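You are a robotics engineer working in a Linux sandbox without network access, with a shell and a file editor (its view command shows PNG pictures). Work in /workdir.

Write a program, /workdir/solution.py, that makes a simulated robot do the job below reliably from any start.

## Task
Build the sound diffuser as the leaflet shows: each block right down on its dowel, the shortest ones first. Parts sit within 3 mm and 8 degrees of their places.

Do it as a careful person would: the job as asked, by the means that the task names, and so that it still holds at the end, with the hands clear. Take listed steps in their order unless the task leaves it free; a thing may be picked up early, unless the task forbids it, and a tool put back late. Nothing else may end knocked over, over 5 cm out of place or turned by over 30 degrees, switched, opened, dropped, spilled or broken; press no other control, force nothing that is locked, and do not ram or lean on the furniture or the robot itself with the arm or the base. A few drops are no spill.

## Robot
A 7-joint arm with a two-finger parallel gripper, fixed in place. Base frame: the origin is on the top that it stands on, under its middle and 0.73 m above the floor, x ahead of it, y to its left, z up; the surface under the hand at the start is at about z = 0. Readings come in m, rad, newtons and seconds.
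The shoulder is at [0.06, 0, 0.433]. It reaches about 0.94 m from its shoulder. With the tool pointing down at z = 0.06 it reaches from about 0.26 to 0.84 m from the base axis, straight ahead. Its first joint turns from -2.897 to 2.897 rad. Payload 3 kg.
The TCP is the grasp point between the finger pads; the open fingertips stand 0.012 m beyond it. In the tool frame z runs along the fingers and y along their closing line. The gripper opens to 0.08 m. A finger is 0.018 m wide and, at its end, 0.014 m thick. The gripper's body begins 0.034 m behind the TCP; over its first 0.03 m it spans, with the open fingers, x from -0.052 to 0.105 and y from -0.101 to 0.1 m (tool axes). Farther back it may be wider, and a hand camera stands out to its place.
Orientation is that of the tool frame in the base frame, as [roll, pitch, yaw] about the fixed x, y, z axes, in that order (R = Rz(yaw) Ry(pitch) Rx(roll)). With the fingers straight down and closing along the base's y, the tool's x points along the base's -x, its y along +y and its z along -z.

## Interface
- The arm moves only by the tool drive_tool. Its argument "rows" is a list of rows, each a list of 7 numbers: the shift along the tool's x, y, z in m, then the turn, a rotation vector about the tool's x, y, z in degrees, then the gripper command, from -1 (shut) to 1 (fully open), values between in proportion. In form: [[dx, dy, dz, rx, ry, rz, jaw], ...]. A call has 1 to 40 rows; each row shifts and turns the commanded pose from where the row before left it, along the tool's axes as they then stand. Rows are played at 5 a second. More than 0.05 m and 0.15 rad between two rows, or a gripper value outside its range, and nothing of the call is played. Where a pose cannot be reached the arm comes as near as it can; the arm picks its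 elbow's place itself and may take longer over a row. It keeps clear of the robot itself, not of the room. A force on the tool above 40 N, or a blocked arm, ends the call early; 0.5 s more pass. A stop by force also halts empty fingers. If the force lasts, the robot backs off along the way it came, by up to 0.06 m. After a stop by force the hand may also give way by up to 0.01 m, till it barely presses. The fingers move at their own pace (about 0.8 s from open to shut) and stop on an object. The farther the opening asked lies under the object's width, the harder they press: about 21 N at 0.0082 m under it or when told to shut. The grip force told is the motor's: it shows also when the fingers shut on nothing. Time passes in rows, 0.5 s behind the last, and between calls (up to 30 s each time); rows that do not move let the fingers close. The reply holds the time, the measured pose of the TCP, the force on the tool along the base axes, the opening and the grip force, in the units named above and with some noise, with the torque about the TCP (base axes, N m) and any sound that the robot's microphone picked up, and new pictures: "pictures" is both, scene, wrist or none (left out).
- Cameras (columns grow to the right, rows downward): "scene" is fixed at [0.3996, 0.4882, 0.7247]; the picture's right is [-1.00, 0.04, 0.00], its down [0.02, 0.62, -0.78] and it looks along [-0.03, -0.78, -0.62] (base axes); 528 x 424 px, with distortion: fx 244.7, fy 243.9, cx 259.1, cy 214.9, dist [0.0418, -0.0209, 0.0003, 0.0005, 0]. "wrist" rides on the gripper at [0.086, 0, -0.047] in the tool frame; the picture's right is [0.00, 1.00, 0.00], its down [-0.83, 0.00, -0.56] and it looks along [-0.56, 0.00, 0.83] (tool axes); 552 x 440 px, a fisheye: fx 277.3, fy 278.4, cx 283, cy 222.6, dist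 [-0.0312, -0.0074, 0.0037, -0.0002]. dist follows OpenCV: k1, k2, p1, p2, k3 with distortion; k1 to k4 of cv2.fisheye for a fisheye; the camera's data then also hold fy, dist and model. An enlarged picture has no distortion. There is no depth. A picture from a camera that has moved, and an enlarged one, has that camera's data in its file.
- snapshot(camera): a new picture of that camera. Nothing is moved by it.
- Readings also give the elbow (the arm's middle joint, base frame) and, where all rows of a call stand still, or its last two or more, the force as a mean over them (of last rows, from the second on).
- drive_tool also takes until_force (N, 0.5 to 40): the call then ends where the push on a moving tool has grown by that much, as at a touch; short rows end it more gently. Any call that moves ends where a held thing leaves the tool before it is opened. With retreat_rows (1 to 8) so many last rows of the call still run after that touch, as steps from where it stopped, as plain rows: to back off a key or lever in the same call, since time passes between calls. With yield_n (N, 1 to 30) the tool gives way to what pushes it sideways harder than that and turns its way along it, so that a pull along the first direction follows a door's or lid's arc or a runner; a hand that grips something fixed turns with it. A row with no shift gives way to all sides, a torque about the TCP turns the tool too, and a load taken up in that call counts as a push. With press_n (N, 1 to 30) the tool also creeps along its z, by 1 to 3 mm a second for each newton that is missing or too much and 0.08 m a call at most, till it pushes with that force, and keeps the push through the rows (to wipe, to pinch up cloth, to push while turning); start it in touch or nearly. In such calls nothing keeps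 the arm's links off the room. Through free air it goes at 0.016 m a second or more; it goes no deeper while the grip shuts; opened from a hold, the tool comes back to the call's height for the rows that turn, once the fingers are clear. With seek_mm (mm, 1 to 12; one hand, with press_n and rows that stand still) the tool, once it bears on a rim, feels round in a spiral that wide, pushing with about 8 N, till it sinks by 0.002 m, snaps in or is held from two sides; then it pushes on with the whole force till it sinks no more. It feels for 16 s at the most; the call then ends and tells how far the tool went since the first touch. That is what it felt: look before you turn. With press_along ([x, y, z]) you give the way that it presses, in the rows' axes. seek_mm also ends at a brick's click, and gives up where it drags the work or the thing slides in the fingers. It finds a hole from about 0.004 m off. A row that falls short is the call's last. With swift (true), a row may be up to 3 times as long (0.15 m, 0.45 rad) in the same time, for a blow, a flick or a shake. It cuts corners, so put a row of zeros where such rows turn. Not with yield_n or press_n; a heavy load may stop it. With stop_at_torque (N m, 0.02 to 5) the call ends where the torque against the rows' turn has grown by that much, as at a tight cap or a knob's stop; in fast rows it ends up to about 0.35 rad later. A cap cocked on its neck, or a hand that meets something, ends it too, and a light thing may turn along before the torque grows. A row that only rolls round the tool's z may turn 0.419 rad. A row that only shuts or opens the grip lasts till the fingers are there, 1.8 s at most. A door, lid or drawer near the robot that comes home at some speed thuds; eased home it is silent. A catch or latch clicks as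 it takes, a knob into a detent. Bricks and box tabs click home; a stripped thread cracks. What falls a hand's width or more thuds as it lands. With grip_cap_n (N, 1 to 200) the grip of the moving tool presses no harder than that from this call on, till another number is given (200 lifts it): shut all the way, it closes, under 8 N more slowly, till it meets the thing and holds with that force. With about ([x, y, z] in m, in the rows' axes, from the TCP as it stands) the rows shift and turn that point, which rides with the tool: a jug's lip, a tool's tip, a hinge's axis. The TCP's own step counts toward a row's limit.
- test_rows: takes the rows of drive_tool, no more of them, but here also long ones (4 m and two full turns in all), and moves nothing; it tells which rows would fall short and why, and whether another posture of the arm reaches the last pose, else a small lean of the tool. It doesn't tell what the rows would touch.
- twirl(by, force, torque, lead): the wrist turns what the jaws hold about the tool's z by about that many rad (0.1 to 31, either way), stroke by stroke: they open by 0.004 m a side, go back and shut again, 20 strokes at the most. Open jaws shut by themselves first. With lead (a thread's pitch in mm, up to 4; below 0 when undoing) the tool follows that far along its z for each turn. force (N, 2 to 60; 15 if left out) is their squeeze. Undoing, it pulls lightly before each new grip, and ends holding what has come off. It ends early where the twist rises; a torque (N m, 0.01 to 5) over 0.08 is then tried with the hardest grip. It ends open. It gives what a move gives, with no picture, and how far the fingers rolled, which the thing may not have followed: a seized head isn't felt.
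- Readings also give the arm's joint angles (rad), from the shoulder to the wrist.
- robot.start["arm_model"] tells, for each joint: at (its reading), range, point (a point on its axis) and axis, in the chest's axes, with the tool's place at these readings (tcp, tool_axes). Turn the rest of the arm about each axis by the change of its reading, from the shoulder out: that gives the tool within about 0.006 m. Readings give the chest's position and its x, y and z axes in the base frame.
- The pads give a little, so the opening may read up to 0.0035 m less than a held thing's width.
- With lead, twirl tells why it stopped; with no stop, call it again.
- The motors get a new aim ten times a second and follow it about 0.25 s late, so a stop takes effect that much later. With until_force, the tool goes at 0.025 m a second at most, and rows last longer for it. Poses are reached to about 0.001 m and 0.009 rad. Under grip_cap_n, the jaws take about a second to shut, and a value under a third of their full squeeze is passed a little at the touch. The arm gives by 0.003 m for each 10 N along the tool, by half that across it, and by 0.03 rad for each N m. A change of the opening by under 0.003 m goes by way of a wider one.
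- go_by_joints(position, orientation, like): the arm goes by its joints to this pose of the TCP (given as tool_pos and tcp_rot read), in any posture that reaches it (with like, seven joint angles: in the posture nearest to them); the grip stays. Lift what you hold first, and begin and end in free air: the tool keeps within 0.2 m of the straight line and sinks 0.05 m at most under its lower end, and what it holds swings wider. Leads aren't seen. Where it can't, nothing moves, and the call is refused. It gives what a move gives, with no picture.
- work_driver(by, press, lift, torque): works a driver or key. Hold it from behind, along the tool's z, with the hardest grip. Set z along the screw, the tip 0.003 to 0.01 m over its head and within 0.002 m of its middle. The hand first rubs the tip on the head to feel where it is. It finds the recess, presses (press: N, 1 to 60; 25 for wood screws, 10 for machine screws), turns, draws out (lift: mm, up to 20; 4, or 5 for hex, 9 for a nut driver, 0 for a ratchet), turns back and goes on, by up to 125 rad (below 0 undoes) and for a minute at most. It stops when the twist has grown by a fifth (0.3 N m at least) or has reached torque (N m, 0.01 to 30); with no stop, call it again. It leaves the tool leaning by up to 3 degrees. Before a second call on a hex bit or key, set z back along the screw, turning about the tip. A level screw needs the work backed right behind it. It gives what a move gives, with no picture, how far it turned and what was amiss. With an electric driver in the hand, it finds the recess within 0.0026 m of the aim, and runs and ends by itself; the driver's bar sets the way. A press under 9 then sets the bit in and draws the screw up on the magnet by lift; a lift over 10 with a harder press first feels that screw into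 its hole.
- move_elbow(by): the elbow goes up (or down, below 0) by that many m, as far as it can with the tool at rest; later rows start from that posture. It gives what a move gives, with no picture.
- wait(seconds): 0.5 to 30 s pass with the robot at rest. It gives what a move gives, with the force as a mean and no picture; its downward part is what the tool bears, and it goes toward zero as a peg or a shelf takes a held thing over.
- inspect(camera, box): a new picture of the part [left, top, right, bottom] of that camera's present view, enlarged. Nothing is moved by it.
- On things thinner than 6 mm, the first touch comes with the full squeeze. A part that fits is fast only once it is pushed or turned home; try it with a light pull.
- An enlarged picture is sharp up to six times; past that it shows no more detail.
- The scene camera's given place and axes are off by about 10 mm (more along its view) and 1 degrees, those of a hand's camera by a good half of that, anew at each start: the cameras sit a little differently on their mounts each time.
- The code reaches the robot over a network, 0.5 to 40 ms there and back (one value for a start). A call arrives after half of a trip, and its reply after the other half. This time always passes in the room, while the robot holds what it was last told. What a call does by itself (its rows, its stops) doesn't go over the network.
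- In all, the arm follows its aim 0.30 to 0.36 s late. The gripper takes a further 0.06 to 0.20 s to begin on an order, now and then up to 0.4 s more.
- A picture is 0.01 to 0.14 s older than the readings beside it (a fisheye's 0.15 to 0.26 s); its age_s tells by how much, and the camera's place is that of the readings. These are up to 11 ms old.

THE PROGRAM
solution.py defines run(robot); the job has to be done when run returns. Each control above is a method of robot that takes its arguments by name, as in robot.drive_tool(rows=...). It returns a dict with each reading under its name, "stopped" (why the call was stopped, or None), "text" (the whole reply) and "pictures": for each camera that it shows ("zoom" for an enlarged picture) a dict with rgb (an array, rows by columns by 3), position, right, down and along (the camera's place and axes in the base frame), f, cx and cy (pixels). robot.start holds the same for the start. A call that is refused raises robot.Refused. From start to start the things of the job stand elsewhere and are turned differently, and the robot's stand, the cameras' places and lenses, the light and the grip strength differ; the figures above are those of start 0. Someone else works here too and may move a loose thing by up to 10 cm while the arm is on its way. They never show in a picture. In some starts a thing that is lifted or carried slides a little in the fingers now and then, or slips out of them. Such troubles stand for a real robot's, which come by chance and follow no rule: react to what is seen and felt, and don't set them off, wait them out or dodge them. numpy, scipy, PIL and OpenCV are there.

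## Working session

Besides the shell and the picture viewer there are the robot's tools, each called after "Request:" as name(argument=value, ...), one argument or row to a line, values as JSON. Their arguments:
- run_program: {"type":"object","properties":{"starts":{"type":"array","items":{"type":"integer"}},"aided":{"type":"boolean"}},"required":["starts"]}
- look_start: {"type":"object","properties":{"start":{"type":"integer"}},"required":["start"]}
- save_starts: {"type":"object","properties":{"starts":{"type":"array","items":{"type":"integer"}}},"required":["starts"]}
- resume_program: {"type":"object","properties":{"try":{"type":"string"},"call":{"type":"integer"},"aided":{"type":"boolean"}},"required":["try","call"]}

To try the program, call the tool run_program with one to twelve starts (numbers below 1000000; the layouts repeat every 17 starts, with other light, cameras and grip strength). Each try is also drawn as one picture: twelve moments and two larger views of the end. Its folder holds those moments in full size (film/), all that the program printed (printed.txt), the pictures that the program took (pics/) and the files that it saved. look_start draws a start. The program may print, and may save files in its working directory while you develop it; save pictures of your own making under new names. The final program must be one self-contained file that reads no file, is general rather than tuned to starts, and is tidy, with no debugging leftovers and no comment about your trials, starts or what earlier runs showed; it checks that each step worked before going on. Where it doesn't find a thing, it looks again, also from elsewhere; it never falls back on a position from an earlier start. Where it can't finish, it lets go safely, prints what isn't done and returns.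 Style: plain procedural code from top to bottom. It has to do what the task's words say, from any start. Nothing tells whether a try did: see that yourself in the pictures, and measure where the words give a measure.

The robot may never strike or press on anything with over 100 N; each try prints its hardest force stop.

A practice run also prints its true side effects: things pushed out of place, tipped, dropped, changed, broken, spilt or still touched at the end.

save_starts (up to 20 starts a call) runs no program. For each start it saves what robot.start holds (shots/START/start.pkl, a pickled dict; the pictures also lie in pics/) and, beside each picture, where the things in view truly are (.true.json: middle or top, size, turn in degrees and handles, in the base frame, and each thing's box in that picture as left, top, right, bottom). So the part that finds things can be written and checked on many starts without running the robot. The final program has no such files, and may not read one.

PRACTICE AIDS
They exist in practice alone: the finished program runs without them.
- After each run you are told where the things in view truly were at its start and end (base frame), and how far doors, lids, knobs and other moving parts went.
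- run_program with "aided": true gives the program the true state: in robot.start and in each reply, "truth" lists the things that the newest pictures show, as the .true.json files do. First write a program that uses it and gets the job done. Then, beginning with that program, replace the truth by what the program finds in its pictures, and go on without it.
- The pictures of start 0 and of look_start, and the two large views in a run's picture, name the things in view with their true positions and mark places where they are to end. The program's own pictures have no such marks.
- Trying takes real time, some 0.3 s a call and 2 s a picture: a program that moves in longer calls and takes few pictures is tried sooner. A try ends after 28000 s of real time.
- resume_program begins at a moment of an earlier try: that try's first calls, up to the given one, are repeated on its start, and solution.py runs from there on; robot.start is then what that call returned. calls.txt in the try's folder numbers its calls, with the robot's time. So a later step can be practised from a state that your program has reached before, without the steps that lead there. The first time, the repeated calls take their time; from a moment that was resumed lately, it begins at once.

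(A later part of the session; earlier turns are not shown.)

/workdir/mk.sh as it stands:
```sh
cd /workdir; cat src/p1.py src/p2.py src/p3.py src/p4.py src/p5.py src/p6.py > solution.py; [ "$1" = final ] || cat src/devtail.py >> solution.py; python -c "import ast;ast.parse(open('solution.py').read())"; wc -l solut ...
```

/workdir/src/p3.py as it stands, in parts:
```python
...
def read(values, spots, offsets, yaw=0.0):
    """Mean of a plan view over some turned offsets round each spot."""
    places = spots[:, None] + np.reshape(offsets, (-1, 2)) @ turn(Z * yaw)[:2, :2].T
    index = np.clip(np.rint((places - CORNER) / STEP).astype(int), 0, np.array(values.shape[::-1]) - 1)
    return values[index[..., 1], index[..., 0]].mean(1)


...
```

```bash
cd /workdir && for r in 005 006 007; do echo == $r; sed -n '/^def run/,$p' runs/${r}_start0/solution.py | cut -c1-170 | head -32; grep -E "STOP|short" runs/${r}_start0/printed.txt | cut -c1-260 | head -5; done; python -c "
import cv2,numpy as np
a=[cv2.imread('runs/003_start0/pics/%s_zoom.png'%n) for n in ('007','025')]
h=max(x.shape[0] for x in a)
cv2.imwrite('v/a.png',np.hstack([np.pad(x,((0,h-x.shape[0]),(0,0),(0,0))) for x in a]))"
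```

```text
== 005
def run(robot):
    S['r']=robot.start; set_arm(robot.start)
    move(robot,(0.2,-0.27,0.36),down(135))
    joints(robot,(0.36,0.0,0.36),down(180))
    P=np.array([0.36,0.26,0.33]); view=P-robot.start['pictures']['scene']['position']; view/=np.linalg.norm(view)
    z=-Z-view*(-Z@view); z/=np.linalg.norm(z)
    out=[]
    for x in (np.cross(view,z),view):
        if x[0]>0.5: x=-x
        R=np.column_stack([x,np.cross(z,x),z])
        joints(robot,P,R)
        r=zoom_at(robot,'scene',P-z*0.09,80); out.append((S['r']['tool_pos'],S['r']['tcp_rot'],r['pictures']['zoom']))
    pickle.dump(out,open('grip.pkl','wb'))
    joints(robot,(0.33,0.27,0.3),down(225))
    robot.snapshot(camera='wrist')
    joints(robot,(0.33,0.27,0.3),down(45))
    robot.snapshot(camera='wrist')
    joints(robot,(0.36,0.0,0.3),down(180))
    joints(robot,(0.27,-0.23,0.3),down(135))
    C=np.array([0.159,-0.185,0.034])
    p0,R0=pose()
    for a,t in ((90,15),(90,20),(90,30),(270,0),(270,-10),(135,15),(135,20),(135,30)):
        R=down(a,t); print(a,t,R[:,2].round(2),np.round(planar(C,R),2))
        Q=C+Z*0.15+N*0.08
        rows=rows_to(p0,R0,Q,R,0,step=1,turn=4)+rows_to(Q,R,C+Z*0.03,R,0,step=0.03)+rows_to(C+Z*0.03,R,C,R,0,step=0.03)
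        print('   ',robot.test_rows(rows=rows)['text'])
== 006
def run(robot):
    S['r']=robot.start; set_arm(robot.start)
    move(robot,(0.2,-0.27,0.36),down(150))
    C=np.array([0.159,-0.185,0])
    R=down(270,-15)
    joints(robot,C+[0.02,-0.08,0.2],R)
    move(robot,C+[0,-0.04,0.13],R,pictures='wrist')
    move(robot,C+[0,-0.005,0.07],R,pictures='wrist',until_force=5)
    r=move(robot,C+[0,0,0.0375],R,pictures='both',until_force=4); tr(r)
    S['r']=robot.drive_tool(rows=[[0,0,0,0,0,0,-1]]*3,pictures='wrist'); show('shut'); print(S['r']['text'])
    p,R=pose()
    r=move(robot,p+[0,0,0.006],R,jaw=-1,step=0.002,pictures='both',until_force=12); tr(r); print(r['text'])
    r=move(robot,p+[0,0,0.016],R,jaw=-1,step=0.002,pictures='both',until_force=12); tr(r); print(r['text'])
move err [1.3 0.  3.7] 0.36 t 13.6 pos [0.1603, -0.185, 0.0412] rot [-3.141, 0.265, -1.576] F [0.4, -0.5, 0.1] w 0.08 q [-1.421, 0.628, 0.377, 2.892, 0.73, -0.141, -3.365] STOP stopped in row 2: the force on the tool passed its limit at 40 N (the readings are 
== 007
def run(robot):
    S['r']=robot.start; set_arm(robot.start)
    move(robot,(0.2,-0.27,0.36),down(150))
    C=np.array([0.159,-0.185,0])
    R=down(90,22)
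    joints(robot,C+[0.02,-0.08,0.2],R)
    move(robot,C+[0,-0.03,0.12],R)
    move(robot,C+[0,0,0.06],R,step=0.01,pictures='wrist')
    move(robot,C+[0,0,0.043],R,step=0.003)
    r=move(robot,C+[0,0,0.033],R,step=0.0005,until_force=3)
    r=move(robot,C+[0,0,0.0405],R,step=0.002)
    S['r']=robot.drive_tool(rows=[[0,0,0,0,0,0,-1]]*3,pictures='wrist'); show('shut')
    p,R=pose()
    r=move(robot,p+[0,0,0.018],R,jaw=-1,step=0.003)
    r=move(robot,p+[0,0,0.036],R,jaw=-1,step=0.0005,pictures='wrist',until_force=2); tr(r)
    r=move(robot,p+[0,0,0.018],R,jaw=-1,step=0.003,pictures='wrist'); tr(r)
    def P(u,n,zb): return U*u+N*n+Z*(p[2]-0.009+zb)
    for u,n,zb,a in ((-0.035,0.26,0.027,90),(-0.035,0.27,0.027,112),(-0.04,0.287,0.027,135),(-0.04,0.287,0.115,135),(-0.03,0.27,0.12,135),(0.05,0.26,0.12,135),(0.2,0.25,0
        r=move(robot,P(u,n,zb),down(a,22),jaw=-1,step=0.008,pictures='both'); tr(r)
        if r['stopped']: return
    r=move(robot,P(0.42,0.03,-0.005),down(225,22),jaw=-1,step=0.0007,until_force=3)
    S['r']=robot.drive_tool(rows=[[0,0,0,0,0,0,1]]*3); show('open')
    r=move(robot,P(0.42,0.03,0.2),down(225,22),pictures='both'); tr(r)
move err [ 0.  -0.2  8.6] 0.32 t 12.3 pos [0.159, -0.1852, 0.0416] rot [3.14, -0.384, 1.566] F [0.2, -0.3, 0.2] w 0.08 q [-1.318, 0.572, 0.234, 2.857, 0.62, 0.082, -0.148] STOP stopped in row 5: the force on the tool changed by as much as was asked; the comman
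move err [0.7 0.7 5.9] 0.49 t 66.0 pos [0.3189, 0.2765, 0.0334] rot [3.14, -0.377, -2.351] F [0.0, 0.9, -3.4] w 0.0642 q [0.466, 0.686, 0.26, 2.386, -0.412, 0.506, 0.312] STOP stopped in row 18: the force on the tool changed by as much as was asked; the comman
```

View /workdir/v/a.png

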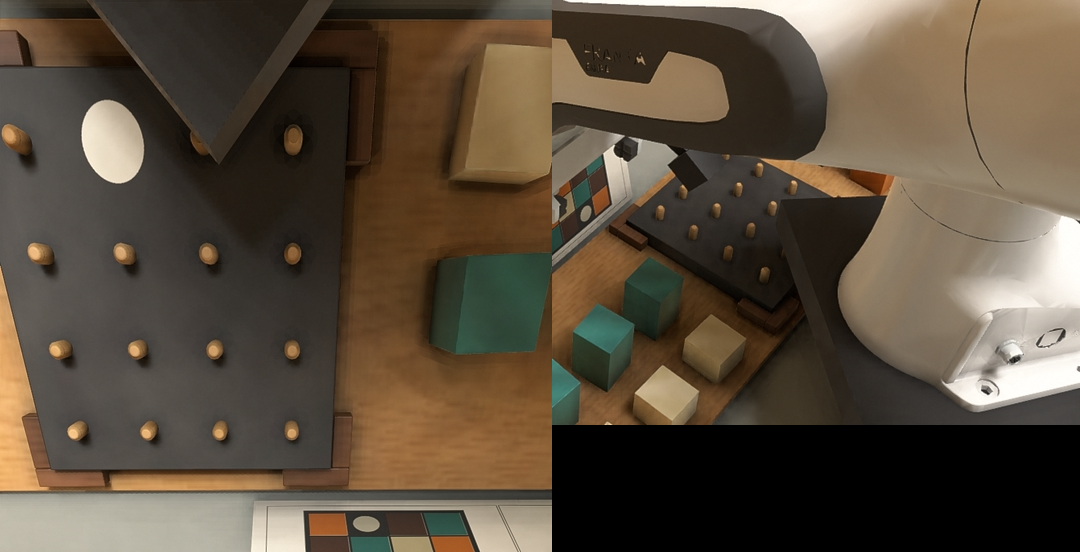

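```bash
cd /workdir && cut -c1-200 runs/007_start0/printed.txt | sed -n 9,20p; for r in 008 009; do echo == $r; sed -n '/^def run/,$p' runs/${r}_start0/solution.py | cut -c1-170 | head -24; grep -E "STOP|short" runs/${r}_start0/printed.txt | cut -c1-230 | head -4; done
```

```text
move err [-0.5  0.1 -0.7] 0.00 t 17.6 pos [0.1584, -0.1853, 0.0588] rot [3.142, -0.382, 1.571] F [-0.3, -0.3, -3.6] w 0.0642 q [-1.285, 0.489, 0.213, 2.892, 0.613, 0.134, -0.131]  
move err [-0.3  0.1  1.6] 0.12 t 26.3 pos [0.1586, -0.1853, 0.0791] rot [3.14, -0.381, 1.572] F [-0.2, -0.5, -5.3] w 0.0642 q [-1.248, 0.386, 0.185, 2.93, 0.597, 0.199, -0.103]  
    diffuser back plate [0.159, -0.186, 0.062] -135.0 9
    diffuser jig board [0.159, -0.185, 0.011] -135.0 0
move err [-0.9 -0.3  0.4] 0.55 t 28.8 pos [0.158, -0.1857, 0.0599] rot [-3.131, -0.384, 1.567] F [-0.8, 0.2, -3.3] w 0.0642 q [-1.262, 0.482, 0.194, 2.892, 0.607, 0.145, -0.119]  
    diffuser back plate [0.158, -0.186, 0.043] -135.0 8
    diffuser jig board [0.159, -0.185, 0.011] -135.0 0
move err [ 0.2 -0.2 -0.3] 0.03 t 30.6 pos [0.1593, -0.2088, 0.0592] rot [3.141, -0.384, 1.571] F [0.7, -0.7, -3.2] w 0.0642 q [-1.234, 0.478, 0.129, 2.841, 0.565, 0.202, -0.113]  
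    diffuser back plate [0.159, -0.21, 0.043] -135.0 8
    diffuser jig board [0.159, -0.185, 0.011] -135.0 0
    diffuser leaflet [0.452, -0.129, 0.148] -135.0 0
move err [-0.2  0.1  0.5] 0.28 t 32.5 pos [0.166, -0.2156, 0.06] rot [3.14, -0.388, 1.953] F [0.1, -0.2, -3.9] w 0.0642 q [-1.007, 0.473, -0.037, 2.822, 0.319, 0.239, -0.178]  
== 008
def run(robot):
    import pickle
    S['r']=robot.start
    print(robot.start.keys())
    move(robot,(0.33,0.27,0.15),down(225,22))
    for d in ([0,0,0],[0.3,0,0],[0.3,0,0],[0.3,0,0],[0.3,0,0],[-0.3,0,0],[-0.3,0,0],[-1,0,0],[0,1,0],[0,-1,0],[0,0,-1],[0,0,-1],[0,0,1],[0,0,-20],[0,0,0],[0,0,20],[20,0,0
        step(robot,d,n=1 if max(np.abs(d))<5 else 5,pictures='wrist' if max(np.abs(d))>5 else 'none')
    B=np.array([0.322,0.075,0.033]); R=down(228,15)
    move(robot,B+Z*0.08,R,jaw=0.4,pictures='wrist')
    move(robot,B,R,jaw=0.4,step=0.008,pictures='wrist')
    step(robot,[0,0,0],jaw=-1,pictures='wrist'); p,_=pose(); off=p-B; print('off',off*1000,S['r']['gripper_width'])
    move(robot,B+Z*0.08,R,jaw=-1,step=0.02,pictures='wrist')
    D=np.array([0.318-0.02,0.276-0.02,0.018+0.024])+off; R=down(180,15); off2=Rot.from_rotvec([0,0,np.radians(-48)]).apply(off); D+=off2-off
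    move(robot,D+Z*0.06,R,jaw=-1,step=0.02,pictures='wrist')
    move(robot,D+Z*0.018,R,jaw=-1,step=0.006,pictures='wrist')
    p,_=pose(); print('err',(p-D)*1000); step(robot,(D+Z*0.018-p)*1000,jaw=-1)
    p,_=pose(); print('err',(p-D)*1000,'seat z',D[2]*1000)
    for i in range(16):
        step(robot,[0,0,-1.5],jaw=-1,n=3,until_force=25)
    print(S['r']['text'])
    for i in range(8):
        step(robot,[0,0,1.5],jaw=-1,n=2)
    step(robot,[0,0,0],jaw=-1,pictures='wrist')
    for t in S['r']['truth']:
== 009
def run(robot):
    carry_plate(robot)
    C=np.array(thing('plate')['centre'])*[1,1,0]
    B=np.array([0.322,0.075,0.033]); R=down(228,15)
    move(robot,B+Z*0.08,R,jaw=0.4)
    move(robot,B,R,jaw=0.4,step=0.008)
    step(robot,[0,0,0],jaw=-1); p,_=pose(); off=(p-B)*[0,0,1]
    move(robot,B+Z*0.08,R,jaw=-1,step=0.02)
    R=down(225,15)
    for e in ([0,0,0],[1.5,0,0],[-1.5,0,0],[0,2.5,0],[0,-3.5,0]):
        D=C+U*0.02+N*0.02+Z*0.042+off+np.array(e)/1000
        move(robot,D+Z*0.05,R,jaw=-1,step=0.02)
        move(robot,D+Z*0.019,R,jaw=-1,step=0.006)
        p,_=pose(); print('TRY',e,'err',(p-D)*1000,'seat z',D[2]*1000)
        for i in range(9):
            step(robot,[0,0,-2.5],jaw=-1,n=4,until_force=20)
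            if S['r']['stopped']: break
        step(robot,[0,0,0],jaw=-1,pictures='wrist'); print(thing('plate'),thing('cream',D),sep='\n')
        for i in range(3):
            step(robot,[0,0,3],jaw=-1,n=3)
        step(robot,[0,0,30],jaw=-1,n=6,pictures='wrist'); t=thing('plate'); print(t)
        if t['centre'][2]>0.02: break
        C=np.array(t['centre'])*[1,1,0]
```

```bash
cd /workdir && cat > solution.py <<'E'
import numpy as np
from scipy.spatial.transform import Rotation
def run(robot):
    r=robot.start
    print(r['tool_pos'],r['gripper_width'])
    try: print(len(open('/workdir/mk.sh').read()))
    except Exception as e: print('no read',e)
    for i in range(12):
        R=Rotation.from_euler('xyz',r['tcp_rot']).as_matrix()
        d=(R.T@[0,0,0.001]).tolist()
        r=robot.drive_tool(rows=[d+[0,0,0,-1]]*5+[[0]*6+[-1]]*3,until_force=4,**({'pictures':'wrist'} if i>3 else {}))
        print(r['tool_pos'],r.get('mean force',r['force']),r['ft_torque'],[(t['centre'],t['tilt'],t['foot_top_z']) for t in r.get('truth') or [] if 'plate' in t['name']],(r['stopped'] or '')[:40])
        if r['stopped']: break
E
```

```text
(no output)
```

Request:
resume_program(
  try="013_start8",
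  call=46,
  aided=true,
)

```text
start 8: the program ran to its end; ended at 86 s after 1 calls; force stops 0; side effects: dif plate is still touched; picture: runs/014_start8/film.png
truly, at the start (base frame, m): cream diffuser block middle [0.322, 0.075, 0.024], turned -132.0 degrees; cream diffuser block middle [0.272, 0.024, 0.024], turned -136.0 degrees; cream diffuser block middle [0.221, -0.027, 0.024], turned -138.0 degrees; teal diffuser block middle [0.371, 0.027, 0.037], turned -139.0 degrees; teal diffuser block middle [0.339, -0.024, 0.037], turned 21.0 degrees; teal diffuser block middle [0.269, -0.075, 0.037], turned -133.0 degrees; teal diffuser block middle [0.429, 0.003, 0.037], turned 113.0 degrees; orange diffuser block middle [-0.049, -0.297, 0.049], turned -132.0 degrees; orange diffuser block middle [0.001, -0.246, 0.049], turned -140.0 degrees; orange diffuser block middle [-0.052, -0.396, 0.049], turned -137.0 degrees; brown diffuser block middle [-0.001, -0.345, 0.062], turned -134.0 degrees; brown diffuser block middle [0.05, -0.294, 0.062], turned -137.0 degrees; brown diffuser block middle [-0.004, -0.444, 0.062], turned -137.0 degrees; brown diffuser block middle [0.047, -0.393, 0.062], turned -137.0 degrees; diffuser leaflet middle [0.46, -0.118, 0.148], turned -135.0 degrees; sliding door middle [0.325, -0.368, 0.311], slid to 0.97 (shut 0.0, open 0.97)
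truly, at the end (base frame, m): cream diffuser block middle [0.322, 0.075, 0.024], turned -132.0 degrees; cream diffuser block middle [0.272, 0.024, 0.024], turned -136.0 degrees; cream diffuser block middle [0.221, -0.027, 0.024], turned -138.0 degrees; teal diffuser block middle [0.371, 0.027, 0.037], turned -139.0 degrees; teal diffuser block middle [0.339, -0.024, 0.037], turned 21.0 degrees; teal diffuser block middle [0.269, -0.075, 0.037], turned -133.0 degrees; teal diffuser block middle [0.429, 0.003, 0.037], turned 113.0 degrees; orange diffuser block middle [-0.049, -0.297, 0.049], turned -132.0 degrees; orange diffuser block middle [0.001, -0.246, 0.049], turned -140.0 degrees; orange diffuser block middle [-0.052, -0.396, 0.049], turned -137.0 degrees; brown diffuser block middle [-0.001, -0.345, 0.062], turned -134.0 degrees; brown diffuser block middle [0.05, -0.294, 0.062], turned -137.0 degrees; brown diffuser block middle [-0.004, -0.444, 0.062], turned -137.0 degrees; brown diffuser block middle [0.047, -0.393, 0.062], turned -137.0 degrees; diffuser back plate middle [0.159, -0.185, 0.026], turned -135.0 degrees; diffuser jig board middle [0.159, -0.185, 0.011], turned -135.0 degrees
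truly, parts that move: sliding door slides from 0 (shut) to 970 (open) mm: 970 at the start, 970 to 970 on the way, 970 at the end
[0.1593, -0.1845, 0.0437] 0.0642
227
[0.1591, -0.1845, 0.0434] [-0.8, -0.9, 10.4] [0.03, -0.24, -0.22] [([0.159, -0.185, 0.026], 0, [0.009, 0.042])] stopped in row 1: the force on the tool
```

```bash
cd /workdir && sed -i "s/until_force=4,\*\*({'pictures':'wrist'} if i>3 else {})/**({'until_force':4,'pictures':'wrist'} if i>2 else {})/" solution.py && tail -4 solution.py
```

```text
        d=(R.T@[0,0,0.001]).tolist()
        r=robot.drive_tool(rows=[d+[0,0,0,-1]]*5+[[0]*6+[-1]]*3,**({'until_force':4,'pictures':'wrist'} if i>2 else {}))
        print(r['tool_pos'],r.get('mean force',r['force']),r['ft_torque'],[(t['centre'],t['tilt'],t['foot_top_z']) for t in r.get('truth') or [] if 'plate' in t['name']],(r['stopped'] or '')[:40])
        if r['stopped']: break
```

Request:
resume_program(
  try="013_start8",
  call=46,
  aided=true,
)

```text
start 8: the program ran to its end; ended at 113 s after 12 calls; force stops 0; side effects: dif plate is still touched; picture: runs/015_start8/film.png
truly, at the start (base frame, m): cream diffuser block middle [0.322, 0.075, 0.024], turned -132.0 degrees; cream diffuser block middle [0.272, 0.024, 0.024], turned -136.0 degrees; cream diffuser block middle [0.221, -0.027, 0.024], turned -138.0 degrees; teal diffuser block middle [0.371, 0.027, 0.037], turned -139.0 degrees; teal diffuser block middle [0.339, -0.024, 0.037], turned 21.0 degrees; teal diffuser block middle [0.269, -0.075, 0.037], turned -133.0 degrees; teal diffuser block middle [0.429, 0.003, 0.037], turned 113.0 degrees; orange diffuser block middle [-0.049, -0.297, 0.049], turned -132.0 degrees; orange diffuser block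 middle [0.001, -0.246, 0.049], turned -140.0 degrees; orange diffuser block middle [-0.052, -0.396, 0.049], turned -137.0 degrees; brown diffuser block middle [-0.001, -0.345, 0.062], turned -134.0 degrees; brown diffuser block middle [0.05, -0.294, 0.062], turned -137.0 degrees; brown diffuser block middle [-0.004, -0.444, 0.062], turned -137.0 degrees; brown diffuser block middle [0.047, -0.393, 0.062], turned -137.0 degrees; diffuser leaflet middle [0.46, -0.118, 0.148], turned -135.0 degrees; sliding door middle [0.325, -0.368, 0.311], slid to 0.97 (shut 0.0, open 0.97)
truly, at the end (base frame, m): cream diffuser block middle [0.322, 0.075, 0.024], turned -132.0 degrees; cream diffuser block middle [0.272, 0.024, 0.024], turned -136.0 degrees; cream diffuser block middle [0.221, -0.027, 0.024], turned -138.0 degrees; teal diffuser block middle [0.371, 0.027, 0.037], turned -139.0 degrees; teal diffuser block middle [0.339, -0.024, 0.037], turned 21.0 degrees; teal diffuser block middle [0.269, -0.075, 0.037], turned -133.0 degrees; teal diffuser block middle [0.429, 0.003, 0.037], turned 113.0 degrees; orange diffuser block middle [-0.049, -0.297, 0.049], turned -132.0 degrees; orange diffuser block middle [0.001, -0.246, 0.049], turned -140.0 degrees; orange diffuser block middle [-0.052, -0.396, 0.049], turned -137.0 degrees; brown diffuser block middle [-0.001, -0.345, 0.062], turned -134.0 degrees; brown diffuser block middle [0.05, -0.294, 0.062], turned -137.0 degrees; brown diffuser block middle [-0.004, -0.444, 0.062], turned -137.0 degrees; diffuser back plate middle [0.159, -0.189, 0.083], turned -136.0 degrees; diffuser jig board middle [0.159, -0.185, 0.011], turned -135.0 degrees; diffuser leaflet middle [0.46, -0.118, 0.148], turned -135.0 degrees
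truly, parts that move: sliding door slides from 0 (shut) to 970 (open) mm: 970 at the start, 970 to 970 on the way, 970 at the end
[0.1593, -0.1845, 0.0437] 0.0642
227
[0.1589, -0.185, 0.0476] [0.04, 0.04, -3.62] [-0.01, 0.04, 0.0] [([0.159, -0.185, 0.03], 0, [0.013, 0.046])] 
[0.1586, -0.1848, 0.0524] [0.11, -0.07, -3.86] [0.06, -0.01, -0.01] [([0.159, -0.185, 0.035], 0, [0.018, 0.051])] 
[0.1584, -0.1856, 0.0581] [0.01, 0.13, -3.63] [-0.01, -0.01, 0.0] [([0.159, -0.186, 0.04], 0, [0.023, 0.057])] 
[0.1591, -0.1863, 0.0631] [-0.17, -0.26, -3.54] [0.05, -0.04, 0.01] [([0.159, -0.186, 0.045], 0, [0.028, 0.062])] 
[0.1593, -0.1858, 0.0675] [0.08, -0.13, -3.58] [0.03, -0.01, -0.01] [([0.159, -0.186, 0.05], 0, [0.033, 0.066])] 
[0.1591, -0.1863, 0.0725] [0.55, -0.59, -3.58] [-0.05, 0.01, 0.0] [([0.159, -0.186, 0.054], 0, [0.038, 0.071])] 
[0.1592, -0.1867, 0.0774] [-0.1, -0.83, -5.26] [-0.09, -0.04, 0.02] [([0.159, -0.188, 0.059], 4, [0.035, 0.084])] 
[0.1585, -0.1868, 0.0816] [1.56, -1.99, -5.1] [-0.09, -0.05, -0.01] [([0.159, -0.188, 0.063], 7, [0.032, 0.095])] 
[0.1588, -0.1864, 0.0868] [-0.46, -1.37, -4.27] [-0.02, 0.01, 0.03] [([0.159, -0.189, 0.069], 12, [0.029, 0.109])] 
[0.1589, -0.1867, 0.0915] [0.04, -0.39, -4.13] [0.02, 0.01, -0.01] [([0.159, -0.189, 0.074], 11, [0.034, 0.114])] 
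[0.1588, -0.1865, 0.0963] [-0.04, -0.56, -4.18] [-0.01, 0.02, 0.04] [([0.159, -0.189, 0.078], 11, [0.038, 0.118])] 
[0.1589, -0.1864, 0.101] [-0.21, 0.41, -5.31] [-0.04, -0.02, 0.01] [([0.159, -0.189, 0.083], 13, [0.04, 0.126])]
```

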